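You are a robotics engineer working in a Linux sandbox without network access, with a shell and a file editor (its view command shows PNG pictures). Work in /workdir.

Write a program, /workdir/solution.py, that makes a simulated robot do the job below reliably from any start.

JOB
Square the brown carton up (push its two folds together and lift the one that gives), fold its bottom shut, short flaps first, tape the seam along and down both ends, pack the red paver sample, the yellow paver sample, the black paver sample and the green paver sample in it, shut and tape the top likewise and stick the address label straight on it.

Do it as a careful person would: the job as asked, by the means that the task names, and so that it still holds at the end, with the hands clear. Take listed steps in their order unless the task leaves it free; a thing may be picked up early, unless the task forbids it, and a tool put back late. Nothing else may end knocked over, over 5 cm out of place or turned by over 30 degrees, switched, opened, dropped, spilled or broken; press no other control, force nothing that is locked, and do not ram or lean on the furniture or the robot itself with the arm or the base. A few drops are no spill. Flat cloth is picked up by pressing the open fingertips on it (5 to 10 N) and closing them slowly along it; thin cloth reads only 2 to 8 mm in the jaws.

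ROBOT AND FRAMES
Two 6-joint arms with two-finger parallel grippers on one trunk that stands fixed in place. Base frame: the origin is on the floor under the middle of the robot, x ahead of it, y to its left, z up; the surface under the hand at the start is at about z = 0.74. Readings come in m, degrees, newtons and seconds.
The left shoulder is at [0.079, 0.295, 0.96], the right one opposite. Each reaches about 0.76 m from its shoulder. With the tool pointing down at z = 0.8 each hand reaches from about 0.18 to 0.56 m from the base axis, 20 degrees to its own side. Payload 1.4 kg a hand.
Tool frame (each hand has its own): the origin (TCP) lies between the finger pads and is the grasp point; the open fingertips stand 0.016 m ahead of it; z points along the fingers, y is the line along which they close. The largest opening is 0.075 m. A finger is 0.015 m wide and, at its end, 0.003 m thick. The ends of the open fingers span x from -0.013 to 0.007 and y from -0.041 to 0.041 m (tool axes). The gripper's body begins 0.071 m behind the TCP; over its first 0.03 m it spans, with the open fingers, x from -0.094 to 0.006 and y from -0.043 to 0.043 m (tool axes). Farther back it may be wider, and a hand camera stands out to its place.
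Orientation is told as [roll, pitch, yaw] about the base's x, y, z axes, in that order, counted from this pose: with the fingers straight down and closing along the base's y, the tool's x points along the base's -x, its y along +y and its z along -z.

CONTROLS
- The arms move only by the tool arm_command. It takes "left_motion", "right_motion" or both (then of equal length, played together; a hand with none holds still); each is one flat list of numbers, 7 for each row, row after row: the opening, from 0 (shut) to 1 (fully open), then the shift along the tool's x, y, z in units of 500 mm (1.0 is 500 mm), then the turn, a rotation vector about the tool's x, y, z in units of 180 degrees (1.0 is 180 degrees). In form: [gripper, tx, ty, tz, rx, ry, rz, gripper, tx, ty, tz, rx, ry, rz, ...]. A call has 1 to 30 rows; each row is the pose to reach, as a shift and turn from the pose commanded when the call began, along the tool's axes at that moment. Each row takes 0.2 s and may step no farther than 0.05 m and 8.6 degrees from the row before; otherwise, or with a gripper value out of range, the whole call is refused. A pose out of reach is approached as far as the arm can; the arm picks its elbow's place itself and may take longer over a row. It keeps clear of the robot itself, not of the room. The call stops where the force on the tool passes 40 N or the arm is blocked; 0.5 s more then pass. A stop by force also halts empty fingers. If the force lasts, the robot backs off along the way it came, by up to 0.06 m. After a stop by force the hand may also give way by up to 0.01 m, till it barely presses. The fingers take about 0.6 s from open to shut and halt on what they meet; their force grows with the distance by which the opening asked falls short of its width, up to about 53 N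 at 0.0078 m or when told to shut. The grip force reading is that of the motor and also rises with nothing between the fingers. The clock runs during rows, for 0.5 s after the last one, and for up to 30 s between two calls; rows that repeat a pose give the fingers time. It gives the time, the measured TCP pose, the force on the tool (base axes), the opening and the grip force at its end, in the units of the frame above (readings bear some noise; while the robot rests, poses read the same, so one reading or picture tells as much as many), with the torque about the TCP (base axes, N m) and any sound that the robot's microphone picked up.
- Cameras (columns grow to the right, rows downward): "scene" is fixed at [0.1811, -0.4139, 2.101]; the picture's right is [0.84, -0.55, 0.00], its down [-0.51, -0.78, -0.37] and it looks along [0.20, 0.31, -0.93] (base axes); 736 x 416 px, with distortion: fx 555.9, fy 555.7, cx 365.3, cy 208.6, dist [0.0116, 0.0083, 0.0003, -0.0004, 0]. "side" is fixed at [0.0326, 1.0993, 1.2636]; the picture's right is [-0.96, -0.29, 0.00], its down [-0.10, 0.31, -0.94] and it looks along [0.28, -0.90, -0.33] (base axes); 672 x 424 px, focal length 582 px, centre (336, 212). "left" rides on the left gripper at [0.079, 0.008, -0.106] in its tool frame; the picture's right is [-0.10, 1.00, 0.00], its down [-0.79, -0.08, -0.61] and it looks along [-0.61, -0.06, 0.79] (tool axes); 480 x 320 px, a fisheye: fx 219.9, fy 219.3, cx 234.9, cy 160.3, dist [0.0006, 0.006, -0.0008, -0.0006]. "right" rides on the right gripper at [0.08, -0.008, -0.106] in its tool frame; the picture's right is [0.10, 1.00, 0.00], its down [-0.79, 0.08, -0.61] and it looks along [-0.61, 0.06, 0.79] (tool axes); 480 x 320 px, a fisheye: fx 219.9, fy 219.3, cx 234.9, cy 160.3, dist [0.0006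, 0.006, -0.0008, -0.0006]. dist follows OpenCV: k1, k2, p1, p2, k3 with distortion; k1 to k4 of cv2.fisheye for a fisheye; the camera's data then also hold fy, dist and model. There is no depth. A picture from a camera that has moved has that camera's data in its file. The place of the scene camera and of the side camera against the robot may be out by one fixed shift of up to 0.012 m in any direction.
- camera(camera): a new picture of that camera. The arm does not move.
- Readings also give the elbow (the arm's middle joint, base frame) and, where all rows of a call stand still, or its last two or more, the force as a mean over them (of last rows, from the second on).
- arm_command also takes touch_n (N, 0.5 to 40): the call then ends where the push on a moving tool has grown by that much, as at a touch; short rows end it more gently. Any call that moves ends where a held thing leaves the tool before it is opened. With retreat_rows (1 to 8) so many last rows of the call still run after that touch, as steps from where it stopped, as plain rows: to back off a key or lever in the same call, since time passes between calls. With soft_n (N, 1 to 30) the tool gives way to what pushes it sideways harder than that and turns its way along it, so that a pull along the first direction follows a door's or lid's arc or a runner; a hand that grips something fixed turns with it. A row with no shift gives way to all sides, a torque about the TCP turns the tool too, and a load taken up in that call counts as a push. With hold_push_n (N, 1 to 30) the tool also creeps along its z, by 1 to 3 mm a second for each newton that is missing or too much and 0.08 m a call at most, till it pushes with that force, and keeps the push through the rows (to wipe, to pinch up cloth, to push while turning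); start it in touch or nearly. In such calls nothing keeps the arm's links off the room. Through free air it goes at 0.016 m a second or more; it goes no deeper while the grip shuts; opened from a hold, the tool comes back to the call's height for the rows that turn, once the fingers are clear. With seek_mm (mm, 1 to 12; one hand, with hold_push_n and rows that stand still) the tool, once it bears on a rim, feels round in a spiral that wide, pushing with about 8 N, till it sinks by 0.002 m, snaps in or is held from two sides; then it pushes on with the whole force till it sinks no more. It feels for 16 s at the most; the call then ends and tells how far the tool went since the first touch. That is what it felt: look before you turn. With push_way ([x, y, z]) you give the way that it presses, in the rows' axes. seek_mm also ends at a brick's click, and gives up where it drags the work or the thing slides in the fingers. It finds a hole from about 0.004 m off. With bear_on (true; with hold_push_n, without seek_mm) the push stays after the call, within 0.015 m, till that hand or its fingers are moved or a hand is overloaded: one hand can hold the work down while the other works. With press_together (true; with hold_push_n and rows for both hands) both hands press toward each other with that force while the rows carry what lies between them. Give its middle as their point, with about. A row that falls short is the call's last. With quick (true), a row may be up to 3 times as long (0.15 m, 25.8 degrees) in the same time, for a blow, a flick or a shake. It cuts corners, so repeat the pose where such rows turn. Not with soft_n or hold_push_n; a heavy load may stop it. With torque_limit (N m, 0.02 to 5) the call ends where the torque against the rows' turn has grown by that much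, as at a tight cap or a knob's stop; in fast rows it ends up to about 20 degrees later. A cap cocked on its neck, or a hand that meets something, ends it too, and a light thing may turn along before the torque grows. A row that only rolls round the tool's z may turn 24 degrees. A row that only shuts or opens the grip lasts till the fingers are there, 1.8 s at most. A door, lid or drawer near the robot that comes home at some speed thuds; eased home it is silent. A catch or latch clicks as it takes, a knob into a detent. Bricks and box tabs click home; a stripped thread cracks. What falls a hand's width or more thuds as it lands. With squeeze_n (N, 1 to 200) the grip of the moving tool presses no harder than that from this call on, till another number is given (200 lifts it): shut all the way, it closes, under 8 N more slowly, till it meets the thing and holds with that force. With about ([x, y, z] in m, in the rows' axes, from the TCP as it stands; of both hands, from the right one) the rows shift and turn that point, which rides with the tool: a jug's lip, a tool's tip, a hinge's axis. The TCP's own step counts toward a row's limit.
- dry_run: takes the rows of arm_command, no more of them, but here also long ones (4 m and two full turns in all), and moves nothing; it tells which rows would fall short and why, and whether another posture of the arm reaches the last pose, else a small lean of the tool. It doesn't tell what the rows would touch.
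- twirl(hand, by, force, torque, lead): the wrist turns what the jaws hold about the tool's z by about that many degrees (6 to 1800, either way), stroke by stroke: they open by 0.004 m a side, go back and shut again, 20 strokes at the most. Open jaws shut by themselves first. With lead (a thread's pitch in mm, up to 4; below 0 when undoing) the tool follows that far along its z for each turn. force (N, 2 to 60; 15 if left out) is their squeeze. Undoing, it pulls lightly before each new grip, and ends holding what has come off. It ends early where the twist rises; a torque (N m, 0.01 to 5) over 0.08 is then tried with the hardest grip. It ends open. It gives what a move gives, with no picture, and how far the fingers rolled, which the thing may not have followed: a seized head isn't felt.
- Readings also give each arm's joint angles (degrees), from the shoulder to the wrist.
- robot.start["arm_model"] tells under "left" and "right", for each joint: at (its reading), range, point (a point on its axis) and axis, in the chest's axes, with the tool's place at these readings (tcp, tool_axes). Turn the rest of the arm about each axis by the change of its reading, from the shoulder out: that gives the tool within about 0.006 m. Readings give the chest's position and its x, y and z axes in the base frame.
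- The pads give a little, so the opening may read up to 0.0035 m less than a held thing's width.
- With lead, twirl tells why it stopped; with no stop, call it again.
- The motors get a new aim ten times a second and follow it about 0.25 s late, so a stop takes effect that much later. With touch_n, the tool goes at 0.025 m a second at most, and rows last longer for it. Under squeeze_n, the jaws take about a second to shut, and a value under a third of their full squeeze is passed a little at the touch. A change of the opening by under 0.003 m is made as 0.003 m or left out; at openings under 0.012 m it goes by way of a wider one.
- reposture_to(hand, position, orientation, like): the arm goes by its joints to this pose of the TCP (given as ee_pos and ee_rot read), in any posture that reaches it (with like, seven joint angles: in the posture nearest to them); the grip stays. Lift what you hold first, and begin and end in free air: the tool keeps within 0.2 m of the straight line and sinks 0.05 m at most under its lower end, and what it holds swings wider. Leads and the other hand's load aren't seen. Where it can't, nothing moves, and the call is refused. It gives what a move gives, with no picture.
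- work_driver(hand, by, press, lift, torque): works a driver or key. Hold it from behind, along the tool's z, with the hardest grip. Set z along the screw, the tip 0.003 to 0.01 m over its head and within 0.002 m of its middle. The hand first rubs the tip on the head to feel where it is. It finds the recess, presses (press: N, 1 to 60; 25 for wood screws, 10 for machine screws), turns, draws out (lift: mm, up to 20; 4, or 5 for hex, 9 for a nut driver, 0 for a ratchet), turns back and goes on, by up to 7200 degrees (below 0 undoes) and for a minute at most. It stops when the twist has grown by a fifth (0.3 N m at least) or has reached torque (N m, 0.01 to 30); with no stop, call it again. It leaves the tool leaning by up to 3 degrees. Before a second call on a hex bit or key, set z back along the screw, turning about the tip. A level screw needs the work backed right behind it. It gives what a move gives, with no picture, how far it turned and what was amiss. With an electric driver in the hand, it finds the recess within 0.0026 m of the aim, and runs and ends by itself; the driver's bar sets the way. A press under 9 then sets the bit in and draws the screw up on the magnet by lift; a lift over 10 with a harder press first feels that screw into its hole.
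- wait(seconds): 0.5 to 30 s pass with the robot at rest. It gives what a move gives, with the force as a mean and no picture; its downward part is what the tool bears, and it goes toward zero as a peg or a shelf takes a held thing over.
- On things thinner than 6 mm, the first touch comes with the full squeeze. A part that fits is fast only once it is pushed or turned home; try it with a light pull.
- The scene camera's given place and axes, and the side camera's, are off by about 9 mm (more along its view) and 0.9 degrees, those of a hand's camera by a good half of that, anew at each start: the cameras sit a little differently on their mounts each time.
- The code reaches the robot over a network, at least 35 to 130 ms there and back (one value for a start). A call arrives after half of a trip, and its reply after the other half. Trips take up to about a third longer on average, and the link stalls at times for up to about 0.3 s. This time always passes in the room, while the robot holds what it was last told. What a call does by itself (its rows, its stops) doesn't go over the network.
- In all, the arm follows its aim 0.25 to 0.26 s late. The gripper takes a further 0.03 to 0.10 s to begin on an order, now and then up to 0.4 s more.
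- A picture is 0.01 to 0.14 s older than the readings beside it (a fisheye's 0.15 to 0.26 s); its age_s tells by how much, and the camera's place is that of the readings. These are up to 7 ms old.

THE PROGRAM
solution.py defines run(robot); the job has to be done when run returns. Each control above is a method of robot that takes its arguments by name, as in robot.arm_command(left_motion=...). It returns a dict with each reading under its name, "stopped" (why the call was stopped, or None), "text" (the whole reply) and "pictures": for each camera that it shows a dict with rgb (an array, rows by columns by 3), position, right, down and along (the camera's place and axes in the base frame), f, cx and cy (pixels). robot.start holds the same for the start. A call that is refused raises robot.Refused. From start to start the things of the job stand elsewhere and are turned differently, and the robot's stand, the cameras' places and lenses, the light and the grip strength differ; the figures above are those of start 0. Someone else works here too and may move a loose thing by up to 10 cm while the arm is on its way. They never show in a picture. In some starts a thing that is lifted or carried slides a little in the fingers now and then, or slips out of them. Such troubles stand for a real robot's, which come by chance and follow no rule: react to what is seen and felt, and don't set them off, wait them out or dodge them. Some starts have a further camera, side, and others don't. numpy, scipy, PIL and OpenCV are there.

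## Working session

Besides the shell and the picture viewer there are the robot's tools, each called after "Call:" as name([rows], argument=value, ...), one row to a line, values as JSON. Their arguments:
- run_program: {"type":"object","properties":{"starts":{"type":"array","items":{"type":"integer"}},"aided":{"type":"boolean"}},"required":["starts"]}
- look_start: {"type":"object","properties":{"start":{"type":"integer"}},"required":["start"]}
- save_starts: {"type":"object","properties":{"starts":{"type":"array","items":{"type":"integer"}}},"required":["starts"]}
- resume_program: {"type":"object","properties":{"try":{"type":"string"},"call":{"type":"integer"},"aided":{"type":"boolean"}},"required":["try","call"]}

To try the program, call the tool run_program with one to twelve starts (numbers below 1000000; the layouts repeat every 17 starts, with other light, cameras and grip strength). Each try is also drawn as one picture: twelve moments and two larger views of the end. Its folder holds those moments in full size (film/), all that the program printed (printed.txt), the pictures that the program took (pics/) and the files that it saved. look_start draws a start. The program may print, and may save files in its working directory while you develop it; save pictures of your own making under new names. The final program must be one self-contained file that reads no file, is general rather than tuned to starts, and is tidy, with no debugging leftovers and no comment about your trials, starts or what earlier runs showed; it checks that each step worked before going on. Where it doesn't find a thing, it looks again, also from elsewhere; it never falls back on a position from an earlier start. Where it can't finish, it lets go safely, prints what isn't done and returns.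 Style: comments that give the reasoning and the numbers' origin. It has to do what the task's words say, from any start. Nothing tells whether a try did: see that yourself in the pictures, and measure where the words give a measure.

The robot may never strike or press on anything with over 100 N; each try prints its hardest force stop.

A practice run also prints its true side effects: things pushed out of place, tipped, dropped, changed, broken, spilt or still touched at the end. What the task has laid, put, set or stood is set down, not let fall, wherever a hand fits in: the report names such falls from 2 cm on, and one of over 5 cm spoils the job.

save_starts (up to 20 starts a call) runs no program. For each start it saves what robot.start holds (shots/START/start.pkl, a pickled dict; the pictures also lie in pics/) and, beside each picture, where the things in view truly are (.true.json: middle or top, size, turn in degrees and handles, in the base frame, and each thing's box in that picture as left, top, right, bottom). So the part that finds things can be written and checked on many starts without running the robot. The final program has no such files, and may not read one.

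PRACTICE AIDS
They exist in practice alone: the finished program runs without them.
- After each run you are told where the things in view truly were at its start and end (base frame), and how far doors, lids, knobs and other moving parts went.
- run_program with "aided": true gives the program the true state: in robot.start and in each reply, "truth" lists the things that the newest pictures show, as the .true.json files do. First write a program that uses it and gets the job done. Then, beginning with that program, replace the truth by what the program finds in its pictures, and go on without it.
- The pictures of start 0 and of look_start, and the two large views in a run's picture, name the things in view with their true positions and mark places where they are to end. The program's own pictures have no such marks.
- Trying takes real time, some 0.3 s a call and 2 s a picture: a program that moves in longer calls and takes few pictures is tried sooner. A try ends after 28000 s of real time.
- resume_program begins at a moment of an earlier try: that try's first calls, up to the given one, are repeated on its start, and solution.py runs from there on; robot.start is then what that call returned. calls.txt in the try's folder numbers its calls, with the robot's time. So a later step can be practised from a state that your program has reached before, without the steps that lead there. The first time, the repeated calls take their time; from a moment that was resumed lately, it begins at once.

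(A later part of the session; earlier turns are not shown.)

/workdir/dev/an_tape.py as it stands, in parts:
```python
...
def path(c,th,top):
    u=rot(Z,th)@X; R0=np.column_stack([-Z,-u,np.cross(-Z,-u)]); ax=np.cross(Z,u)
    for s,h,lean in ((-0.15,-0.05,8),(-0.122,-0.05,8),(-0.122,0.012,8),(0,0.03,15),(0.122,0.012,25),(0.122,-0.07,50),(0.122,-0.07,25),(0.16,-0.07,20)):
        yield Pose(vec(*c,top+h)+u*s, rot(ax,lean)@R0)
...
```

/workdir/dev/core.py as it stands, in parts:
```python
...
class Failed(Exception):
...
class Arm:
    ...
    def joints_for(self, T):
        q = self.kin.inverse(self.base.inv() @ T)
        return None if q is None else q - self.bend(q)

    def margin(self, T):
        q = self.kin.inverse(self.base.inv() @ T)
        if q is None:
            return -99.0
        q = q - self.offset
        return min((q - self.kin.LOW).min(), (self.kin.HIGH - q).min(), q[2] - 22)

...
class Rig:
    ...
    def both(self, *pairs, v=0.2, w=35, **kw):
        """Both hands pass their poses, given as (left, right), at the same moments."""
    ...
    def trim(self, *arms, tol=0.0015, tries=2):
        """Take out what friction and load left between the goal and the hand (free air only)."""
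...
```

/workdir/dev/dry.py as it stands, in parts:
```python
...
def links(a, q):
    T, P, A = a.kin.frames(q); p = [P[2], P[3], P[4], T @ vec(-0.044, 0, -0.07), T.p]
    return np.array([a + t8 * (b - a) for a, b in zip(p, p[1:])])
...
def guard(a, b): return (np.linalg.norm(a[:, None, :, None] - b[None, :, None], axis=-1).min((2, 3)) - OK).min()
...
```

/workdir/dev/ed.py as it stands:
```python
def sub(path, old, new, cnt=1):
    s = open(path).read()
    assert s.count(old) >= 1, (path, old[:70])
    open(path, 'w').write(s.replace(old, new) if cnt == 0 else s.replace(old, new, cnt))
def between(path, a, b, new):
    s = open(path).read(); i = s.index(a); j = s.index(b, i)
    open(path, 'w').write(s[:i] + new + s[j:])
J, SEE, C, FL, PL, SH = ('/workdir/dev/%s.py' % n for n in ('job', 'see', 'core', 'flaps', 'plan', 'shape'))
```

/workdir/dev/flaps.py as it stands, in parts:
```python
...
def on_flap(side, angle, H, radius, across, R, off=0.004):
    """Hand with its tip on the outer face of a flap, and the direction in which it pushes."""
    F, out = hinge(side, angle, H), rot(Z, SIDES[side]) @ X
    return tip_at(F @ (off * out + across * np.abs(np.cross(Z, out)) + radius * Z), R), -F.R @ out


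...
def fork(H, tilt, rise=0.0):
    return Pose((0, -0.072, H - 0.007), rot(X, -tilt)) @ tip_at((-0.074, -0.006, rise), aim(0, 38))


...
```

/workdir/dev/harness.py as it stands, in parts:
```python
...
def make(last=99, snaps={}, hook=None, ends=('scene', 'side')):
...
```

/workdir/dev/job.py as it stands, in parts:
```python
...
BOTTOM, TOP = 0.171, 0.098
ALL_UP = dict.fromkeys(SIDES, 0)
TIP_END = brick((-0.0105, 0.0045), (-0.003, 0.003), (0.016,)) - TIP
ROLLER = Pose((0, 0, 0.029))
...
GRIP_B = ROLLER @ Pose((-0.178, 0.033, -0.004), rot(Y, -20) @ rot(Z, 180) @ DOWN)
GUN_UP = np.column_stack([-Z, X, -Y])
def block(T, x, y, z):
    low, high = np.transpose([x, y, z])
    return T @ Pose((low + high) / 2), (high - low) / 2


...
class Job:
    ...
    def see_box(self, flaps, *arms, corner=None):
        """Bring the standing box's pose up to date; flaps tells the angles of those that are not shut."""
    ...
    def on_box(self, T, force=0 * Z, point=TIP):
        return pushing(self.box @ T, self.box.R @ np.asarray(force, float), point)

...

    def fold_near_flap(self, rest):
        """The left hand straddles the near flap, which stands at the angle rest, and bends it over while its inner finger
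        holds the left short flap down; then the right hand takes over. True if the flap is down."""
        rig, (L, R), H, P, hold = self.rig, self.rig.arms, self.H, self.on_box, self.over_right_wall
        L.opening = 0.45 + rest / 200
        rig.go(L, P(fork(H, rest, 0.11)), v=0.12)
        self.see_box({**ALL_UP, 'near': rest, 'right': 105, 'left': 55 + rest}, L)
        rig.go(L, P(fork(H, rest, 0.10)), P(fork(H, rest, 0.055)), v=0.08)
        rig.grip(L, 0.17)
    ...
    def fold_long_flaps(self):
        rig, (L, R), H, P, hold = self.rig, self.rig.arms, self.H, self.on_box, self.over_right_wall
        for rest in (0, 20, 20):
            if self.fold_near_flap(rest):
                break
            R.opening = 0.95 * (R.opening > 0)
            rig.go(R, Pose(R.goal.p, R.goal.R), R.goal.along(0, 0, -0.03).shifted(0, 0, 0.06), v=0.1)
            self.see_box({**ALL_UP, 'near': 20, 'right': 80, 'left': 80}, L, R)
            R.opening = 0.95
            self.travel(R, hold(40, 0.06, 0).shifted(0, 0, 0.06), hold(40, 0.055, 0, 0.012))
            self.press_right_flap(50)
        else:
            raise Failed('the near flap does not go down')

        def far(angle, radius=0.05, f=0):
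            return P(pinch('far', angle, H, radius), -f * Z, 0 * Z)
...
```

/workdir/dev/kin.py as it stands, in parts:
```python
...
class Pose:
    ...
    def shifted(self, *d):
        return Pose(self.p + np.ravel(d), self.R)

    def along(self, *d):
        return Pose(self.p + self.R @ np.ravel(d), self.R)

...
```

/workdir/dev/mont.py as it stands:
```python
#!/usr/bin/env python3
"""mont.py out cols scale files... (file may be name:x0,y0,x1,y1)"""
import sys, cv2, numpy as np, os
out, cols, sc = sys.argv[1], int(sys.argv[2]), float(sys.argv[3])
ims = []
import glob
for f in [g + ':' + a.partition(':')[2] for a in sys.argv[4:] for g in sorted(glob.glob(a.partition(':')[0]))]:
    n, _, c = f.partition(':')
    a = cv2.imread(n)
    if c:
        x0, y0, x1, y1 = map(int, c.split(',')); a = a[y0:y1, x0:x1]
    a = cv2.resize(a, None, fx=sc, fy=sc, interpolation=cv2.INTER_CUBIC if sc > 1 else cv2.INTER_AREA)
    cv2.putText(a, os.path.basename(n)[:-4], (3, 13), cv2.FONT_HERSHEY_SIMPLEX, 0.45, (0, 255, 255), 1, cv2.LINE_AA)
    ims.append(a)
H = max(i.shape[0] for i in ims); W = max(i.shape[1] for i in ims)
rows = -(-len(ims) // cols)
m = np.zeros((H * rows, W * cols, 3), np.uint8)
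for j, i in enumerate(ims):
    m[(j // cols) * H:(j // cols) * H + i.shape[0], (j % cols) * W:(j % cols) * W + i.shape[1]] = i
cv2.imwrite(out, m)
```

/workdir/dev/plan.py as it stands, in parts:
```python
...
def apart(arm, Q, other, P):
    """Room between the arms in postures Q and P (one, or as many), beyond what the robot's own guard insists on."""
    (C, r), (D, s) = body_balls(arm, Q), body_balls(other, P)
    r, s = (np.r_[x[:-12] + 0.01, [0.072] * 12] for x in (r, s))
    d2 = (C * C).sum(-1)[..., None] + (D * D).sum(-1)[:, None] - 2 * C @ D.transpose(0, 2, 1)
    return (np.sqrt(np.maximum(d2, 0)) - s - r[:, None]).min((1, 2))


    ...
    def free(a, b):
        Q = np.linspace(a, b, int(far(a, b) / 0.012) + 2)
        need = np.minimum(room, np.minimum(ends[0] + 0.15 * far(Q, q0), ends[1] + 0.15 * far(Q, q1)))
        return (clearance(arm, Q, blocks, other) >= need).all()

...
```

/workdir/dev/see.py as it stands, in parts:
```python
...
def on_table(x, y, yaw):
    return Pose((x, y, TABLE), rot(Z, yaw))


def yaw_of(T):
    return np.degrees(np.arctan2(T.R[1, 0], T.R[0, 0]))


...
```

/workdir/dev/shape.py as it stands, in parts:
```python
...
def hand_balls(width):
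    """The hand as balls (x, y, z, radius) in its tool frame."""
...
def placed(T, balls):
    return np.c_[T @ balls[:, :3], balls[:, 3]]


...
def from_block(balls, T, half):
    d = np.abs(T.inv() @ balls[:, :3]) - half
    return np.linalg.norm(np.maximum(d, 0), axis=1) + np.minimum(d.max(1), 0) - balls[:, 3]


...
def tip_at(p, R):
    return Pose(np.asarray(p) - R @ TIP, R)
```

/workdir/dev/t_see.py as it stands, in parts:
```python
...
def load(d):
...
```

```bash
cd /workdir/dev; cat d_steady.py; cat dbg.py | sed -n 1,88p; cat dry.py
```

```text
exec(open('d_brace.py').read().split('for az, dip, roll in')[0])
t = np.linspace(0, 1, 8)[:, None]
def pts(a, T):
    q = a.kin.inverse(T)
    if q is None: return None
    T, P, A = a.kin.frames(q); p = [P[2], P[3], P[4], T @ vec(-0.044, 0, -0.07), T.p]
    return np.array([a + t * (b - a) for a, b in zip(p, p[1:])])
OK = np.array([[148, 142, 140, 133], [142, 138, 131, 131], [140, 131, 115, 92], [133, 131, 92, 45]]) / 1000
def guard(a, b): return (np.linalg.norm(a[:, None, :, None] - b[None, :, None], axis=-1).min((2, 3)) - OK).min()
grip = ROLLER.inv() @ GRIP_B
H = BOTTOM
boxes = [on_table(x, y, yaw) for x, y, yaw in ((0.433, -0.053, -51), (0.39, -0.05, -50), (0.40, -0.116, -53), (0.44, -0.10, -50), (0.38, -0.08, -46))]
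def gun(B, x, z, lean): return B @ Pose((x, 0, H + z), rot(Y, -lean) @ GUN_UP) @ grip
way = [(0.02, 0.013, 15), (-0.04, 0.013, 29), (-0.1, 0.013, 42), (-0.132, 0.012, 47), (-0.134, -0.016, 48), (-0.135, -0.04, 46)]
G = [[gun(B, *w) for w in way] for B in boxes]; PR = [[pts(R, T) for T in g] for g in G]
print([[int(R.margin(T)) for T in g] for g in G])
GB = [np.concatenate([np.r_[placed(T, hand_balls(0.022)), placed(T @ grip.inv(), GUN_BALLS)] for T in g]) for g in G]
def score(x, y, az, dip, roll):
    out = []
    for B, pr, gb in zip(boxes, PR, GB):
        T = B @ tip_at((x, y, H + 0.005), aim(az, dip, roll)); p = pts(L, T)
        if p is None: return None
        out.append((int(1000 * min(guard(p, r) for r in pr)), int(min(L.margin(T), L.margin(T.shifted(0, 0, 0.03)))), int(1000 * between(placed(T, hand_balls(0)), gb))))
    return np.array(out)
print('old', score(-0.09, 0.063, -42, 27, -60).T)
res = []
for x in (-0.09, -0.05, -0.01, 0.03):
  for az in (-35, -45, -55, -65):
    for dip in (18, 24, 30, 38):
      for roll in (-90, -75, -60, -30, 60, 90):
        s = score(x, 0.063, az, dip, roll)
        if s is not None: res.append((min(s[:, 0].min(), 3 * (s[:, 1].min() - 3), 2 * s[:, 2].min()), (x, az, dip, roll), s.T))
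for r in sorted(res, key=lambda r: -r[0])[:8]: print(r[0], r[1], *r[2])
"""Development helpers: logging, picture saving, checkpoints."""
import pickle, time, os, traceback
import cv2, numpy as np
np.set_printoptions(precision=3, suppress=True, linewidth=200)
S = dict(n=0, t=0.0, truth=None, t0=time.time(), npic=0, tag='')
def say(*a):
    with open('log.txt', 'a') as f: print(f"[{S['n']}|{S['t']:.0f}]", *a, file=f)
class Spy:
    def __init__(self, robot):
        self._r = robot; self.start = robot.start; self.Refused = robot.Refused; S['truth'] = robot.start.get('truth')
    def __getattr__(self, name):
        def f(**kw):
            r = getattr(self._r, name)(**kw); S['n'] += 1
            S['t'] = r.get('time_s', S['t']); S['truth'] = r.get('truth', S['truth']); S['last'] = r
            odd = [f'{k}: {v}' for k, v in r.items() if k not in ('text', 'truth', 'pictures', 'time_s', 'taken') and not any(w in k for w in ('mean force', 'stops so far', 'stopped in', '_ee_', '_ft_', '_grip_w', '_grasp_f', 'joint', 'elbow', 'chest')) and v]
            if odd: say('ODD', name, odd)
            with open('trace.txt', 'a') as g: print(S['n'], name, {k: v for k, v in kw.items() if 'motion' not in k}, r['text'].replace('\n', '; '), file=g)
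            for c, p in r.get('pictures', {}).items():
                n = f"p{S['n']:03d}_{S['tag']}_{c}"
                cv2.imwrite(n + '.png', p['rgb'][..., ::-1])
                pickle.dump(({k: v for k, v in p.items() if k != 'rgb'}, S['truth']), open(n + '.pk', 'wb'))
            return r
        return f
def snap(rig, tag, *cams):
    S['tag'] = tag
    out = [rig.look(c) for c in cams or ('scene', 'side')]
    S['tag'] = ''
    return out
def thing(name):
    t = [t for t in S['truth'] or [] if t['name'] == name]
    return t[0] if t else None
def angles():
    return ' '.join(f"{''.join(w[0] for w in t['name'].split()[2:])if 'back b' not in t['name'] else 'Kbf'}={t['now']:.0f}".replace('btf', 'Ktf') for t in sorted(S['truth'] or [], key=lambda t: t['name'][-8:]) if 'now' in t)
def carton():
    t = thing('brown carton'); i = thing('brown carton inside')
    return f"carton {t and (t['centre'], t['yaw'], t['tilt'])} in {i and (i.get('top', i.get('centre')), i['yaw'])} | {angles()}"
def state(a):
    return f"{a.side[0]} at{a.at} err{((a.at.p - a.goal.p) * 1000).round(1)} {a.at.gap(a.goal)[1]:.1f}d F{a.force.round(0)} w{a.width * 1000:.1f}"
def checkpoint(name, obj):
    rig = obj if hasattr(obj, 'robot') else obj.rig
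    r, rig.robot = rig.robot, None
    pickle.dump((S['n'], obj), open(f'ck_{name}.pkl', 'wb')); rig.robot = r
    say('checkpoint', name, 'call', S['n'], 'real', round(time.time() - S['t0']))
def restore(run, name, robot):
    S['n'], obj = pickle.load(open(f'/workdir/runs/{run}/ck_{name}.pkl', 'rb'))
    rig = obj if hasattr(obj, 'robot') else obj.rig
    rig.robot = robot; S['obj'] = obj
    return obj
def guarded(f):
    def run(robot):
        try: f(Spy(robot))
        except Exception:
            say(traceback.format_exc()[-900:]); print(traceback.format_exc()[-200:])
            if 'obj' in S: checkpoint('crash', S['obj'])
        say('end real', round(time.time() - S['t0']))
    return run
def cam_pose(arm, eye, target, free=lambda T: True):
    """A reachable hand pose whose camera sits at eye and sees target in the upper middle of its picture."""
    from kin import Pose, unit, rot, X, Z
    best = None
    z = unit(np.asarray(target) - eye)
    x0 = unit(np.cross(z, Z + 0.01 * X))
    for a in range(0, 360, 10):
        x = rot(z, a) @ x0
        for tilt in (10, 20):
            C = Pose(eye, np.column_stack([x, np.cross(z, x), z])).turned(x, -tilt)
            T = C @ arm.mount.inv()
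            if arm.margin(T) > 2 and free(T):
                s = min(arm.margin(T), 10) - abs(arm.joints_for(T)[5]) * 0.02
                if best is None or s > best[0]: best = s, T

def torques(a):
    """Joint deflection (deg) and joint torque from the reported wrench."""
    q = a.kin.inverse(a.cmd)
    return (a.q - q), a.kin.jacobian(a.q).T @ np.r_[a.force, a.torque]

def wall():
    t = [t['now'] if 'back wall' not in t['name'] else 180 - t['now'] for t in S['truth'] if 'wall' in t['name'] and 'now' in t]
    c = thing('brown carton')
    return t and round(t[0], 1), c and (c['centre'], c['yaw'], c['tilt'])
def truth_blocks(T=None):
    from kin import Pose, rot, Z
    return [(t['name'], Pose(t['centre'], rot(Z, t['yaw'])), np.array(t['size']) / 2) for t in T or S['truth'] if 'size' in t and 'centre' in t and 'carton' not in t['name']]
def clear(arm, T, blocks):
    from shape import arm_balls, from_block
    b = arm_balls(arm.kin, T, arm.opening * 0.075)
    return min((round(float(from_block(b, P, h).min()), 3), n) for n, P, h in blocks), int(arm.margin(T))
"""Offline run of the whole job on the known layouts with a perfect robot and perfect sight."""
import sys, pickle, time, traceback; sys.path.insert(0, '/workdir/dev')
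import job, dbg
from job import *
from fake import Fake
LAY = pickle.load(open('/workdir/dev/layouts.pkl', 'rb'))
GUESS = {9: (0.24, 0.72), 13: (0.24, 0.72), 14: (0.31, 0.78), 15: (0.21, 0.68), 16: (0.25, 0.72)}
class Pic:
    free = np.ones((2, 2), np.float32); colour = np.zeros((2, 2, 3), np.float32)
    def sample(self, im, P): return np.zeros(P.shape[:-1])
class Bot(Fake):
    def reply(self, **kw):
        r = super().reply(**kw)
        for s in self.T:
            if self.w[s] < 1e-6 and getattr(self, 'job', None):
                f = sys._getframe(1); name = None
                while f:
                    if f.f_code.co_name == 'take' and f.f_locals['arm'].side == s: name = f.f_locals['name']
                    f = f.f_back
                a = getattr(self.job.rig, s); name = name or (a in self.job.held and self.job.held[a][0])
                if name: r[s + '_grip_width'] = 0.022 if name == 'gun' else 0.045
        return r
    def sync(self): pass
    def arm_command(self, **kw):
        self.rig = None; r = super().arm_command(**kw); r['heard'] = 'rip snap'; return r
def nocarry(a, Q, fixed):
    C, r = body_balls(a, Q); n = len(hand_balls(0))
    g = np.where((r < 0.01) | ((np.arange(len(r)) >= n) & (r < 0.04)), 1, C[..., 2] - TABLE + 0.01 - r).min()
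    return min(g, *(min(from_block(np.c_[c, r], T, h).min() for c in C) for T, h in fixed))
t8 = np.linspace(0, 1, 8)[:, None]
def links(a, q):
    T, P, A = a.kin.frames(q); p = [P[2], P[3], P[4], T @ vec(-0.044, 0, -0.07), T.p]
    return np.array([a + t8 * (b - a) for a, b in zip(p, p[1:])])
OK = np.array([[148, 142, 140, 133], [142, 138, 131, 131], [140, 131, 115, 92], [133, 131, 92, 45]]) / 1000
def guard(a, b): return (np.linalg.norm(a[:, None, :, None] - b[None, :, None], axis=-1).min((2, 3)) - OK).min()
def watch(j, bot):
    rig, move = j.rig, j.rig.move; bot.seen = []
    def spy(paths, **kw):
        r = move(paths, **kw)
        f = sys._getframe(1)
        while f and (not f.f_code.co_filename.endswith('job.py') or f.f_code.co_name in ('travel', 'park', 'release', 'lay')): f = f.f_back
        if f and hasattr(j, 'wall'):
            fixed = j.blocks('box', 'carton', 'gun', *PAVERS, *['label'] * (f.f_code.co_name == 'label')) + [PLATFORM]
            n = max(map(len, paths.values())); idx = sorted({*range(0, n, 2), n - 1})
            Q = {a: np.array([a.joints_for(paths[a][min(i, len(paths[a]) - 1)] if a in paths else a.goal) for i in idx]) for a in rig.arms}
            B = [body_balls(a, Q[a]) for a in rig.arms]
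            gap = min(between(*[np.c_[C[i], r] for C, r in B]) for i in range(len(idx)))
            if len(paths) == 2 or 1: gap = min(gap, 0.012 + min(guard(*[links(a, Q[a][i]) for a in rig.arms]) for i in range(len(idx))))
            bot.seen.append((f'{f.f_code.co_name}:{f.f_lineno}', {a.side: int(a.kin.room(Q[a]).min()) for a in paths}, gap, bot.t, min(nocarry(a, Q[a], fixed) for a in paths)))
        for a in rig.arms: a.q = a.joints_for(a.goal)
        return r
    rig.move = spy
class Dry(Job):
    def look(self, *a): return [Pic()]
    def find(self, name, *a):
        return True
    def see_tube(self, F, corner, *a): return F, corner
    def see_box(self, flaps, *a, corner=None): return corner or 0
    def survey(self):
        T, lim = LAY[self.lay]; self.edge, self.wall = lim or GUESS[self.lay]; p = list(PAVERS)
        self.at['gun'] = on_table(0.53, -0.57, 10).along(0.1415, -0.051, 0)
        for t in T:
            x, y = t['centre'][:2]
            if t['name'] == 'paver sample': self.at[p.pop(0)] = on_table(x, y, t['yaw'] + 90)
            if t['name'] == 'address label': self.at['label'] = on_table(x, y, t['yaw'] + 90)
            if t['name'] == 'brown carton': self.at['carton'] = on_table(x, y, t['yaw'])
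            if t['name'] == 'red tape gun': self.at['gun'] = on_table(x, y, t['yaw']).along(0.1415, -0.051, 0)
        self.rig.park()
job.fit = lambda pictures, kind, shape, guess, extra=(), **k: Fit(guess, [e[0] for e in extra], 1, 1)
def dry(lay, verbose=True):
    bot = Bot(pickle.load(open('/workdir/shots/9/start.pkl', 'rb'))); j = Dry(bot); j.lay = lay; bot.job, bot.rig = j, j.rig; t0 = time.time(); err = ''; watch(j, bot)
    try:
        for name, step in j.steps(): step()
    except Failed as e: err = 'FAILED %s %s: %s' % (name, [f'{f.name}:{f.lineno}' for f in traceback.extract_tb(e.__traceback__) if f.filename.endswith('job.py')], e)
    except Exception: err = traceback.format_exc()[-700:]
    f = lambda T: '(%.2f %.2f %.0f)' % (*T.p[:2], yaw_of(T))
    bad = {}
    for n, m, gap, t, g in bot.seen:
        for k, v, lim in [(s[0], v, 10) for s, v in m.items()] + [('gap', int(gap * 1000), 20), ('fix', int(g * 1000), 10)]:
            if v < lim: bad[n + k] = min(v, bad.get(n + k, 99))
    print(lay, f(j.spot), f(j.flat_spot), hasattr(j, 'gun_spot') and f(j.gun_spot), 't', round(bot.t), 'cpu', round(time.time() - t0), 'puts', sum(l[0].startswith('put') for l in bot.seen) // 4, 'nudges', sum(l[0].startswith('nudge') for l in bot.seen), 'slides', sum(l[0].startswith('slide') for l in bot.seen), ' '.join(f'{k}={v}' for k, v in bad.items()), err, flush=True)
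    return bot, j
if __name__ == '__main__':
    for lay in map(int, sys.argv[1:]): dry(lay)
```

```bash
cd /workdir; ls runs/078_start70/*.png | head -60; python dev/mont.py v/a.png 3 2.0 "runs/078_start70/p18[3-9]*scene.png:250,90,520,290" "runs/078_start70/p19[0-4]*scene.png:250,90,520,290"
```

```text
runs/078_start70/film.png
runs/078_start70/p170_fold_near_flap718_scene.png
runs/078_start70/p171__scene.png
runs/078_start70/p172__left.png
runs/078_start70/p174_fold_near_flap720_scene.png
runs/078_start70/p176_fold_near_flap721_scene.png
runs/078_start70/p178_fold_near_flap722_scene.png
runs/078_start70/p180_fold_near_flap724_scene.png
runs/078_start70/p182_fold_near_flap735_scene.png
runs/078_start70/p184_fold_near_flap737_scene.png
runs/078_start70/p186_fold_near_flap738_scene.png
runs/078_start70/p188_fold_near_flap739_scene.png
runs/078_start70/p190_fold_near_flap743_scene.png
runs/078_start70/p192_fold_near_flap744_scene.png
runs/078_start70/p194_fold_near_flap746_scene.png
runs/078_start70/p196__scene.png
runs/078_start70/p197__left.png
runs/078_start70/p207_end05_scene.png
runs/078_start70/p208_end05_side.png
runs/078_start70/p212__scene.png
runs/078_start70/p213__right.png
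runs/078_start70/p223_tape807_scene.png
runs/078_start70/p224__scene.png
runs/078_start70/p225__right.png
runs/078_start70/p227_tape809_scene.png
runs/078_start70/p229_tape810_scene.png
runs/078_start70/p231_tape810_scene.png
runs/078_start70/p233_tape811_scene.png
runs/078_start70/p235_tape812_scene.png
runs/078_start70/p237_tape813_scene.png
runs/078_start70/p239_tape813_scene.png
runs/078_start70/p241_tape814_scene.png
runs/078_start70/p243_tape815_scene.png
runs/078_start70/p245_tape820_scene.png
runs/078_start70/p247_tape823_scene.png
runs/078_start70/p249_tape824_scene.png
runs/078_start70/p251_tape825_scene.png
runs/078_start70/p253_tape827_scene.png
runs/078_start70/p254_fail_scene.png
runs/078_start70/p255_fail_side.png
runs/078_start70/p256_fail_left.png
runs/078_start70/p257_fail_right.png
```

View /workdir/v/a.png

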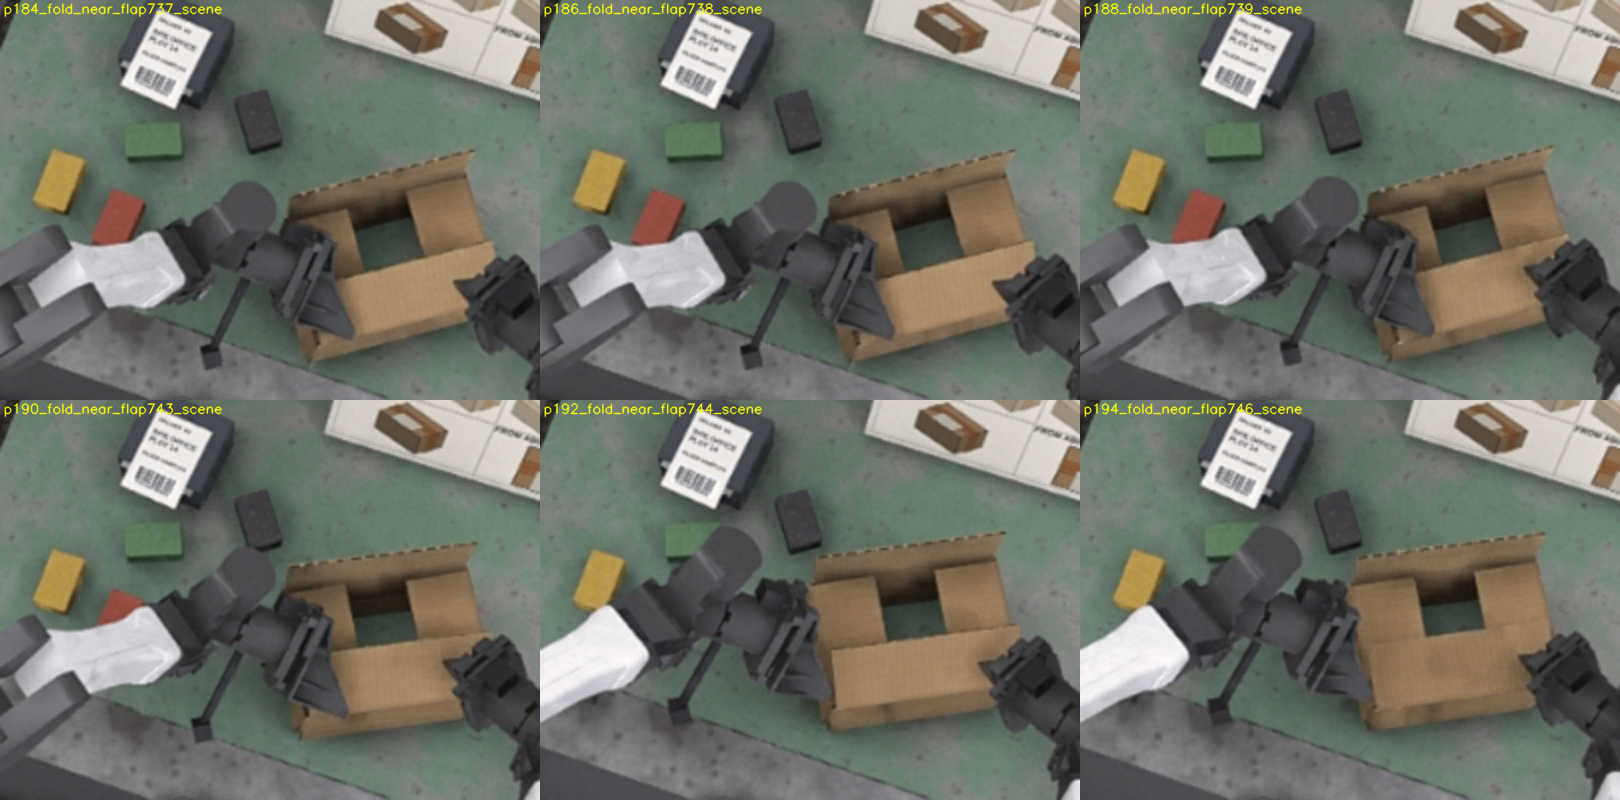

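```bash
cd /workdir/dev; cat > d_steady2.py <<'E'
import sys, pickle; sys.path.insert(0, '/workdir/dev')
from dry import *
j = pickle.load(open('/workdir/runs/078_start70/ck_crash.pkl', 'rb'))[1]
L, R = j.rig.arms; H = BOTTOM
grip = ROLLER.inv() @ GRIP_B
L.opening = 0
def gun(B, x, z, lean): return B @ Pose((x, 0, H + z), rot(Y, -lean) @ GUN_UP) @ grip
way = [(0.02, 0.013, 15), (-0.04, 0.013, 27), (-0.1, 0.013, 36), (-0.134, 0.016, 40), (-0.134, -0.016, 45), (-0.135, -0.04, 46)]
B = j.box; print(B, R.opening, len(R.carried))
T = B @ tip_at((-0.09, 0.063, H + 0.005), aim(-45, 22, -85)); q = L.joints_for(T)
for w in way:
    p = R.joints_for(gun(B, *w)); print(w, 'apart %.3f guard %.3f' % (apart(L, q, R, p)[0], guard(links(L, q), links(R, p))), int(R.margin(gun(B, *w))))
print(L.margin(T), q)
boxes = [on_table(x, y, yaw) for x, y, yaw in ((0.424, -0.105, -65), (0.40, -0.15, -52), (0.425, -0.125, -60), (0.44, -0.09, -60), (0.39, -0.17, -50), (0.44, -0.15, -65), (0.40, -0.1, -50))]
for B in boxes:
    PR = [R.joints_for(gun(B, *w)) for w in way]; LR = [links(R, p) for p in PR]
    GB = np.concatenate([np.r_[placed(gun(B, *w), hand_balls(0.022)), placed(gun(B, *w) @ grip.inv(), GUN_BALLS)] for w in way])
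    res = []
    for x in (-0.09, -0.05, -0.01):
      for az in (-25, -35, -45, -55, -65):
        for dip in (12, 17, 22, 30):
          for roll in (-90, -60, -30, 90):
            T = B @ tip_at((x, 0.063, H + 0.005), aim(az, dip, roll)); q = L.joints_for(T)
            if q is None: continue
            m = min(L.margin(T), L.margin(T.shifted(0, 0, 0.03)))
            if m < 3: continue
            g = min(guard(links(L, q), r) for r in LR); hb = placed(T, hand_balls(0))
            top = from_block(hb[hb[:, 3] > 0.009], *block(B, (-LONG, LONG), (-WIDE, WIDE), (0, H))).min()
            res.append((min(g * 1000, 3 * (m - 3), 2000 * between(hb, GB), top * 4000), (x, az, dip, roll), int(g * 1000), int(m), int(1000 * between(hb, GB)), int(top * 1000), int(1000 * apart(L, q, R, np.array(PR)).min())))
    print('box', B.p[:2], round(yaw_of(B)), 'Rmargin', min(int(R.margin(gun(B, *w))) for w in way))
    for r in sorted(res, key=lambda r: -r[0])[:3]: print('   ', int(r[0]), *r[1:])
E
python d_steady2.py
```

```text
(0.4236 -0.1051 0.7400 | 180.0 0.0 115.5) 0 17
(0.02, 0.013, 15) apart 0.082 guard 0.136 59
(-0.04, 0.013, 27) apart 0.030 guard 0.064 56
(-0.1, 0.013, 36) apart 0.012 guard -0.000 41
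(-0.134, 0.016, 40) apart 0.000 guard -0.033 35
(-0.134, -0.016, 45) apart -0.038 guard -0.042 32
(-0.135, -0.04, 46) apart -0.049 guard -0.042 31
19.159095521749947 [18.952 59.033 51.908 68.85  23.422 -7.523]
box [ 0.424 -0.105] -65 Rmargin 31
    -32 (-0.09, -35, 12, -90) -32 13 33 38 -37
    -33 (-0.09, -35, 17, -90) -33 18 29 39 -39
    -33 (-0.09, -25, 12, -90) -33 20 15 39 -41
box [ 0.4  -0.15] -52 Rmargin 36
    26 (-0.09, -55, 12, -90) 26 13 34 42 12
    24 (-0.09, -55, 17, -90) 24 18 34 42 12
    23 (-0.09, -55, 12, -60) 23 14 33 43 11
box [ 0.425 -0.125] -60 Rmargin 34
    -8 (-0.09, -45, 12, -60) -8 12 33 41 -16
    -9 (-0.09, -45, 17, -90) -9 17 34 40 -15
    -9 (-0.09, -45, 12, -90) -9 12 34 39 -14
box [ 0.44 -0.09] -60 Rmargin 35
    -22 (-0.09, -35, 12, -90) -22 15 33 38 -28
    -22 (-0.09, -35, 17, -90) -22 19 29 39 -28
    -23 (-0.09, -35, 12, -60) -23 15 33 39 -31
box [ 0.39 -0.17] -50 Rmargin 36
    37 (-0.09, -55, 12, -90) 37 16 34 42 12
    37 (-0.09, -55, 17, -90) 37 20 34 42 12
    36 (-0.09, -65, 17, -90) 36 16 34 45 11
box [ 0.44 -0.15] -65 Rmargin 34
    -21 (-0.09, -35, 12, -90) -21 16 33 38 -26
    -21 (-0.09, -35, 17, -90) -21 20 29 39 -28
    -23 (-0.09, -35, 12, -60) -23 16 33 39 -29
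box [ 0.4 -0.1] -50 Rmargin 36
    17 (-0.09, -55, 12, -90) 17 12 34 42 12
    16 (-0.09, -55, 17, -90) 16 17 34 42 12
    15 (-0.09, -55, 12, -60) 15 12 33 43 11
```

```bash
cd /workdir/dev; cp job.py job_v4.py; cat > e1.py <<'E'
from ed import *
between(FL, 'def fork(', 'def straddle', '''def fork(H, tilt, rise=0.0, out=0.0):
    """Jaws, 0.04 m open, astride the near flap; they tilt about the spot where the inner fingertip holds the left short flap down."""
    return Pose((0, 0.036 - WIDE, H - 0.01), rot(X, -tilt)) @ tip_at((-0.074, -0.023 - out, 0.006 + rise), aim(0, 38))


''')
between(J, '        L.opening = 0.45 + rest / 200', '        if R.miss < 0.018:\n            rig.go(R, near(80', '''        L.opening = 0.54
        rig.go(L, P(fork(H, rest, 0.11, 0.013)), v=0.12)
        self.see_box({**ALL_UP, 'near': rest, 'right': 105, 'left': 55 + rest}, L)
        rig.go(L, P(fork(H, rest, 0.10, 0.013)), P(fork(H, rest, 0.06, 0.013)), P(fork(H, rest, 0.045, 0.002)), v=0.08)
        rig.go(L, P(fork(H, rest, 0.02), -2 * Z), P(fork(H, rest), -5 * Z), v=0.05)
        if L.miss < 0.02:
            rig.go(L, P(fork(H, 25), -6 * Z), P(fork(H, 55), -7 * Z), w=15)
        if L.miss > 0.022:
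            rig.go(L, P(fork(H, rest + 10, 0.01)), w=15)
            rig.go(L, P(fork(H, rest + 10, 0.11, 0.01)), v=0.08)
            return False

        def near(angle, f=0, off=0.004):
            """A flat hand meets the flap with the tip's rough corner. A push flatter than 0.3 : 1 would shove the box, a steeper one slip."""
            return P(on_flap('near', angle, H, 0.054, 0.045, aim(115, 33), off)[0], (0, min(0.15 + (90 - angle) / 110, 0.3) * f, -f))
        R.opening = 0.85
        rig.go(R, hold(85, 0.045, 0), hold(85, 0.045, 0).shifted(0, 0, 0.03), P(tip_at((0.085, 0.02, H + 0.1), aim(115, 42, 6))), v=0.12)
        L.opening, R.opening = 0.24, 0
        rig.both((P(fork(H, 60), -8 * Z), near(45).shifted(0, 0, 0.06)), (P(fork(H, 66, 0, -0.002), -9 * Z), near(52, off=0.025)), v=0.12, w=15)
        rig.trim(R)
        rig.both(*[(P(fork(H, 66, 0, out), -f * Z), T) for out, f, T in ((-0.002, 9, near(57)), (-0.002, 6, near(61, 5)), (0, 2, near(63, 8)))], v=0.04)
        # The least rub would drag the box, so the jaws open and rise clear of both flaps before they leave.
        L.opening, free = 0.4, fork(H, 64, 0.004, 0.009)
        rig.both((P(free), near(63, 8.5)), v=0.02)
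        rig.both((P(free.along(0, 0, -0.06)), near(66, 9)), (P(fork(H, 45, 0.03, 0.01).along(0, 0, -0.08)), near(68, 9)), v=0.1)
''')
E
python e1.py; python dry.py 6; cd ..; cat > solution.py <<'E'
import sys; sys.path.insert(0, '/workdir/dev')
import harness
run = harness.make(last=5, snaps={'fold_near_flap': ('scene',)}, ends=('scene',))
E
```

```text
6 (0.42 -0.14 -55) (0.47 -0.15 -80) (0.54 -0.54 40) t 670 cpu 24 puts 4 nudges 0 slides 3 tape:824fix=6 tape:828fix=5 
```

Call:
resume_program(try="077_start70", call=168, aided=true)

```text
start 70: the program ran to its end; ended at 408 s after 71 calls; force stops 0; side effects: sample carton back bottom is still touched; sample carton front bottom is still touched; picture: runs/079_start70/film.png
truly, at the start (base frame, m): brown carton middle [0.395, -0.164, 0.742], turned -66.0 degrees; paver sample middle [0.368, 0.21, 0.757], turned 87.0 degrees; brown carton inside top [0.357, -0.181, 0.818], turned -66.0 degrees; paver sample middle [0.356, 0.071, 0.757], turned -89.0 degrees; paver sample middle [0.614, -0.033, 0.757], turned 124.0 degrees; paver sample middle [0.486, 0.204, 0.757], turned 22.0 degrees; address label middle [0.583, 0.218, 0.815], turned -95.0 degrees; brown carton left wall middle [0.381, -0.132, 0.748], turned to 2.0 degrees (shut 90.0, open 0.0); brown carton left bottom flap middle [0.306, -0.165, 0.748], turned to 0.0 degrees (shut 90.0, open 0.0); brown carton front bottom flap middle [0.317, -0.199, 0.742], turned to 0.0 degrees (shut 90.0, open 0.0); brown carton left top flap middle [0.456, -0.098, 0.748], turned to 0.0 degrees (shut 90.0, open 0.0); brown carton front top flap middle [0.474, -0.128, 0.742], turned to 0.0 degrees (shut 90.0, open 0.0); brown carton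 back wall middle [0.457, -0.3, 0.751], turned to 178.0 degrees (shut 90.0, open 0.0); brown carton back bottom flap middle [0.378, -0.336, 0.751], turned to 0.0 degrees (shut 90.0, open 0.0); brown carton back top flap middle [0.535, -0.265, 0.751], turned to 0.0 degrees (shut 90.0, open 0.0); brown carton right wall middle [0.471, -0.333, 0.744], turned to 2.0 degrees (shut 90.0, open 0.0)
truly, at the end (base frame, m): brown carton middle [0.325, -0.11, 0.864], turned -59.0 degrees; paver sample middle [0.368, 0.21, 0.757], turned 87.0 degrees; brown carton inside top [0.39, -0.07, 0.906], turned -59.0 degrees; paver sample middle [0.393, 0.301, 0.757], turned -90.0 degrees; paver sample middle [0.559, 0.082, 0.757], turned 125.0 degrees; paver sample middle [0.486, 0.204, 0.757], turned 22.0 degrees; address label middle [0.583, 0.218, 0.815], turned -95.0 degrees; brown carton left bottom flap middle [0.352, -0.007, 0.908], turned to 90.0 degrees (shut 90.0, open 0.0); brown carton left wall middle [0.332, 0.026, 0.864], turned to 90.1 degrees (shut 90.0, open 0.0); brown carton back bottom flap middle [0.423, -0.05, 0.912], turned to 90.2 degrees (shut 90.0, open 0.0); brown carton front bottom flap middle [0.357, -0.09, 0.912], turned to 90.3 degrees (shut 90.0, open 0.0); brown carton right bottom flap middle [0.428, -0.133, 0.908], turned to 90.0 degrees (shut 90.0, open 0.0); brown carton back wall middle [0.456, -0.03, 0.864], turned to 89.9 degrees (shut 90.0, open 0.0); brown carton right wall middle [0.448, -0.165, 0.864], turned to 90.1 degrees (shut 90.0, open 0.0); brown carton left top flap middle [0.333, 0.025, 0.781], turned to 0.7 degrees (shut 90.0, open 0.0); brown carton back top flap middle [0.457, -0.029, 0.778], turned to -1.7 degrees (shut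 90.0, open 0.0)
truly, parts that move: brown carton left wall turns from 90 (shut) to 0 (open) degrees: 2 at the start, 2 to 90.8 on the way, 90.1 at the end; brown carton left bottom flap turns from 90 (shut) to 0 (open) degrees: 0 at the start, 0 to 108.4 on the way, 90 at the end; brown carton front bottom flap turns from 90 (shut) to 0 (open) degrees: 0 at the start, -0.5 to 90.3 on the way, 90.3 at the end; brown carton left top flap turns from 90 (shut) to 0 (open) degrees: 0 at the start, 0 to 0.7 on the way, 0.7 at the end; brown carton front top flap turns from 90 (shut) to 0 (open) degrees: 0 at the start, -2.5 to 0.9 on the way, 0.3 at the end; brown carton back wall turns from 90 (shut) to 0 (open) degrees: 178 at the start, 89.2 to 178 on the way, 89.9 at the end; brown carton back bottom flap turns from 90 (shut) to 0 (open) degrees: 0 at the start, -10.4 to 90.2 on the way, 90.2 at the end; brown carton back top flap turns from 90 (shut) to 0 (open) degrees: 0 at the start, -1.7 to 2.6 on the way, -1.7 at the end
done to 5
```

```bash
cd /workdir; python dev/show.py 079_start70 "STEP 5" 40
```

```text
/workdir/runs/079_start70
[168|0] === STEP 5 fold the bottom shut long
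[169|319] fold_near_flap:718 l e[2 1 -4] F[4 0 1] w40.0 r e[6 -4 -12] F[1 3 3] w46.6 | .405 -.129 -55 z864 lw88 rbf116 lbf59 Kbf-5
[172|319] FIT see_box:164 guess (.402 -.130 -56) got (.402 -.130 -56) [-4. 9.] share .98 true (.405 -.130 -55) ([.34, -.171, .864], -55.0,
[173|322] fold_near_flap:720 l e[-1 -2 2] F[0 0 0] w40.0 r e[6 -4 -12] F[1 2 3] w46.6 | .405 -.130 -55 z864 lw88 rbf116 lbf59 Kbf-5
[175|324] fold_near_flap:721 l e[-2 -2 -3] F[0 -1 4] w40.0 r e[6 -4 -12] F[3 4 3] w46.2 | .405 -.130 -55 z864 lw88 rbf116 lbf108 Kbf-5
[177|329] fold_near_flap:723 l e[-4 -9 0] F[-4 -3 8] w40.0 r e[6 -3 -11] F[2 3 3] w46.2 | .413 -.121 -60 z864 lw90 rbf116 lbf99 fbf27 Kbf-5 Ktf3
[179|331] fold_near_flap:733 l e[-4 -9 0] F[-4 -2 8] w40.0 r e[2 1 0] F[-1 1 0] w63.3 | .413 -.121 -60 z864 lw90 rbf84 lbf99 fbf27 Kbf-5
[181|334] fold_near_flap:735 l e[-3 -6 -3] F[-1 -2 9] w16.3 r e[-1 1 2] F[-1 -1 -1] | .416 -.120 -58 z864 lw88 rbf86 lbf90 fbf53 Kbf-5
[183|335] fold_near_flap:736 l e[-3 -6 -3] F[-1 -2 9] w16.3 r e[-2 -2 -3] F[-1 -1 0] | .416 -.120 -58 z864 lw88 rbf86 lbf90 fbf53 Kbf-5
[185|337] fold_near_flap:736 l e[-3 -6 -3] F[0 -1 10] w16.3 r e[0 1 0] F[-1 -1 -1] | .416 -.120 -58 z864 lw88 rbf86 lbf90 fbf53 Kbf-5
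[187|340] fold_near_flap:737 l e[-3 -3 -2] F[-1 0 1] w18.9 r e[2 -2 -2] F[-2 -3 8] | .418 -.118 -58 z864 lw87 rbf85 lbf90 fbf54 Kbf-5
[189|341] fold_near_flap:740 l e[-2 -2 -6] F[0 -1 -3] w30.0 r e[2 -1 -2] F[-2 -3 7] | .421 -.117 -58 z864 lw88 rbf85 lbf91 fbf51 Kbf-5
[191|344] fold_near_flap:741 l e[-1 1 -3] F[1 1 -2] w30.0 r e[0 -17 -31] F[-1 0 0] | .388 -.066 -50 z880 lw87 rbf78 lbf88 fbf24 Kbf-5
[193|347] G:752 r e[0 0 0] F[1 1 1]
[196|347] FIT see_box:164 guess (.402 -.130 -56) got (.387 -.062 -51) [-27. 91.] share .99 true (.389 -.065 -49) ([.331, -.111, .901], -49.0
[197|351] G:755 r e[-1 1 1] F[1 1 1] w71.0
[198|353] press_right_flap:680 r e[1 -12 -11] F[-2 -1 3] w71.0
[199|354] press_right_flap:687 r e[10 -8 -15] F[2 4 3] w46.2
[200|356] fold_near_flap:718 l e[-1 -1 -3] F[1 1 0] w40.7 r e[10 -8 -15] F[3 4 3] w46.2 | .387 -.073 -57 z864 lw91 rbf121 lbf82 fbf26 Kbf-8
[203|356] FIT see_box:164 guess (.387 -.062 -51) got (.384 -.072 -59) [-7. 9.] share .99 true (.387 -.073 -57) ([.323, -.115, .864], -57.0,
[204|359] fold_near_flap:720 l e[0 0 2] F[1 0 1] w40.7 r e[11 -7 -14] F[2 3 3] w46.2 | .387 -.073 -57 z864 lw91 rbf121 lbf82 fbf26 Kbf-8
[206|362] fold_near_flap:721 l e[-1 2 -1] F[-1 1 4] w40.7 r e[11 -7 -14] F[3 4 3] w46.2 | .387 -.073 -57 z864 lw91 rbf121 lbf107 fbf26 Kbf-8
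[208|365] fold_near_flap:723 l e[0 -1 1] F[-2 -3 8] w40.7 r e[11 -7 -15] F[2 4 3] w46.2 | .387 -.073 -57 z864 lw91 rbf121 lbf101 fbf42 Kbf-8
[210|368] fold_near_flap:733 l e[0 -1 1] F[-1 -2 8] w40.7 r e[0 1 3] F[-2 -2 0] w63.3 | .387 -.073 -57 z864 lw90 rbf87 lbf101 fbf42 Kbf-8
[212|371] fold_near_flap:735 l e[-2 -3 -4] F[-1 -1 10] w16.6 r e[-2 0 2] F[-2 -2 0] | .389 -.071 -56 z864 lw89 rbf87 lbf93 fbf61 Kbf-10
[214|372] fold_near_flap:736 l e[-2 -3 -4] F[-1 -1 10] w16.6 r e[-2 0 -2] F[-1 0 0] | .389 -.071 -56 z864 lw89 rbf87 lbf93 fbf61 Kbf-10
[216|374] fold_near_flap:736 l e[-2 -3 -4] F[-1 -1 9] w16.6 r e[-1 0 -2] F[-1 -1 -2] | .389 -.071 -56 z864 lw89 rbf87 lbf93 fbf61 Kbf-10
[218|376] fold_near_flap:737 l e[-2 -2 -3] F[-1 -1 1] w18.9 r e[2 -1 -6] F[1 0 6] | .390 -.070 -56 z864 lw89 rbf88 lbf92 fbf68 Kbf-10
[220|378] fold_near_flap:740 l e[-1 0 -5] F[-1 0 -1] w30.0 r e[3 -1 -6] F[-1 -1 6] | .391 -.070 -56 z864 lw89 rbf88 lbf89 fbf68 Kbf-9
[222|381] fold_near_flap:741 l e[-1 0 1] F[-1 -1 0] w30.0 r e[2 1 -5] F[0 -1 6] | .397 -.066 -59 z864 lw91 rbf89 lbf88 fbf72 Kbf-9
[224|383] fold_near_flap:743 r e[6 6 2] F[-1 0 11] | .395 -.067 -59 z864 lw91 rbf90 lbf90 fbf90 Kbf-9
[226|386] G:763 l e[-1 -1 0] F[-3 -1 -3] w52.2 r e[6 6 2] F[-1 -1 10]
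[228|386] FIT see_box:164 guess (.384 -.072 -59) got (.392 -.066 -60) [-9. 9.] share .98 true (.395 -.067 -59) ([.329, -.107, .864], -59.0,
[229|388] G:765 l e[0 0 0] F[0 0 1] w52.2 r e[6 6 2] F[0 -1 11]
[230|390] G:766 l e[0 0 0] F[2 1 0] w2.6 r e[6 6 2] F[0 -1 10]
[231|395] G:769 l e[0 -1 -1] F[0 0 4] w2.6 r e[6 6 2] F[0 -1 10]
[232|397] G:772 l e[1 0 0] F[0 0 0] w2.6 r e[6 6 2] F[0 0 11]
[233|398] G:773 l e[1 1 0] F[1 0 0] w22.6 r e[6 6 2] F[0 -1 10]
[234|400] G:774 l e[2 -1 1] F[1 0 0] w22.6 r e[6 6 2] F[-1 0 11]
[235|402] G:779 l e[-1 -1 -1] F[-1 -1 0] w44.8 r e[6 6 2] F[0 -1 10]
```

```bash
cd /workdir/dev; cat > e1.py <<'E'
from ed import *
between(FL, 'def fork(', 'def straddle', '''def fork(H, tilt, rise=0.0, out=0.0, width=0.04):
    """Jaws astride the near flap; they tilt about the spot where the inner fingertip holds the left short flap down."""
    return Pose((0, width - 0.0045 - WIDE, H - 0.01), rot(X, -tilt)) @ tip_at((-0.074, -0.003 - width / 2 - out, 0.006 + rise), aim(0, 38))


''')
between(J, '    def fold_near_flap', '        def near(angle', '''    def crease_near_flap(self):
        """The first bend is the hardest. Narrow jaws make it with a pure twist, which does not shove the box."""
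        rig, L = self.rig, self.rig.left

        def jaws(tilt, rise=0.0, f=0):
            return self.on_box(fork(self.H, tilt, rise, 0, 0.013), -f * Z)
        L.opening = 0.45
        rig.go(L, jaws(0, 0.11), v=0.12)
        for _ in range(3):
            self.see_box({**ALL_UP, 'right': 105, 'left': 55}, L)
            rig.go(L, jaws(0, 0.10), jaws(0, 0.055), v=0.08)
            rig.grip(L, 0.17)
            rig.go(L, jaws(0, 0.02, 2), jaws(0, 0, 5), v=0.05)
            if L.miss < 0.02:
                rig.go(L, jaws(25, 0, 6), jaws(48, 0, 7), jaws(66, 0.004, 8), w=15)
            rest = NEAR_REST * (L.miss < 0.022)
            rig.go(L, jaws(rest + 4, 0.002, 3), jaws(rest, 0.015), v=0.06, w=25)
            L.opening = 0.54
            rig.go(L, jaws(rest, 0.025), jaws(rest, 0.11), v=0.08)
            if rest:
                return
        raise Failed('the near flap does not bend')

    def fold_near_flap(self):
        """The left hand bends the creased near flap over while its inner finger holds the left short flap down; then the
        right hand takes over. True if the flap is down."""
        rig, (L, R), H, P, hold, rest = self.rig, self.rig.arms, self.H, self.on_box, self.over_right_wall, NEAR_REST
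        L.opening = 0.54
        rig.go(L, P(fork(H, rest, 0.11, 0.013)), v=0.12)
        self.see_box({**ALL_UP, 'near': rest, 'right': 105, 'left': 80}, L)
        rig.go(L, P(fork(H, rest, 0.10, 0.013)), P(fork(H, rest, 0.06, 0.013)), P(fork(H, rest, 0.045, 0.002)), v=0.08)
        rig.go(L, P(fork(H, rest, 0.02), -2 * Z), P(fork(H, rest), -5 * Z), v=0.05)
        if L.miss < 0.02:
            rig.go(L, P(fork(H, 35), -6 * Z), P(fork(H, 55), -7 * Z), w=15)
        if L.miss > 0.022:
            rig.go(L, P(fork(H, rest + 10, 0.01)), w=15)
            rig.go(L, P(fork(H, rest + 10, 0.11, 0.01)), v=0.08)
            return False

''')
sub(J, '''        for rest in (0, 20, 20):
            if self.fold_near_flap(rest):''', '''        self.crease_near_flap()
        for _ in range(4):
            if self.fold_near_flap():''')
sub(J, "self.see_box({**ALL_UP, 'near': 20, 'right': 80", "self.see_box({**ALL_UP, 'near': NEAR_REST, 'right': 80")
sub(J, "ALL_UP = dict", "NEAR_REST = 22\nALL_UP = dict")
E
python e1.py; python dry.py 6; cd ..; cat > solution.py <<'E'
import sys; sys.path.insert(0, '/workdir/dev')
import harness
run = harness.make(last=99, snaps={'fold_near_flap': ('scene',), 'crease': ('scene',), 'swing': ('scene',)}, ends=('scene', 'side'))
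E
```

```text
6 (0.42 -0.14 -55) (0.47 -0.15 -80) (0.54 -0.54 40) t 703 cpu 25 puts 4 nudges 0 slides 3 tape:849fix=6 tape:853fix=5 
```

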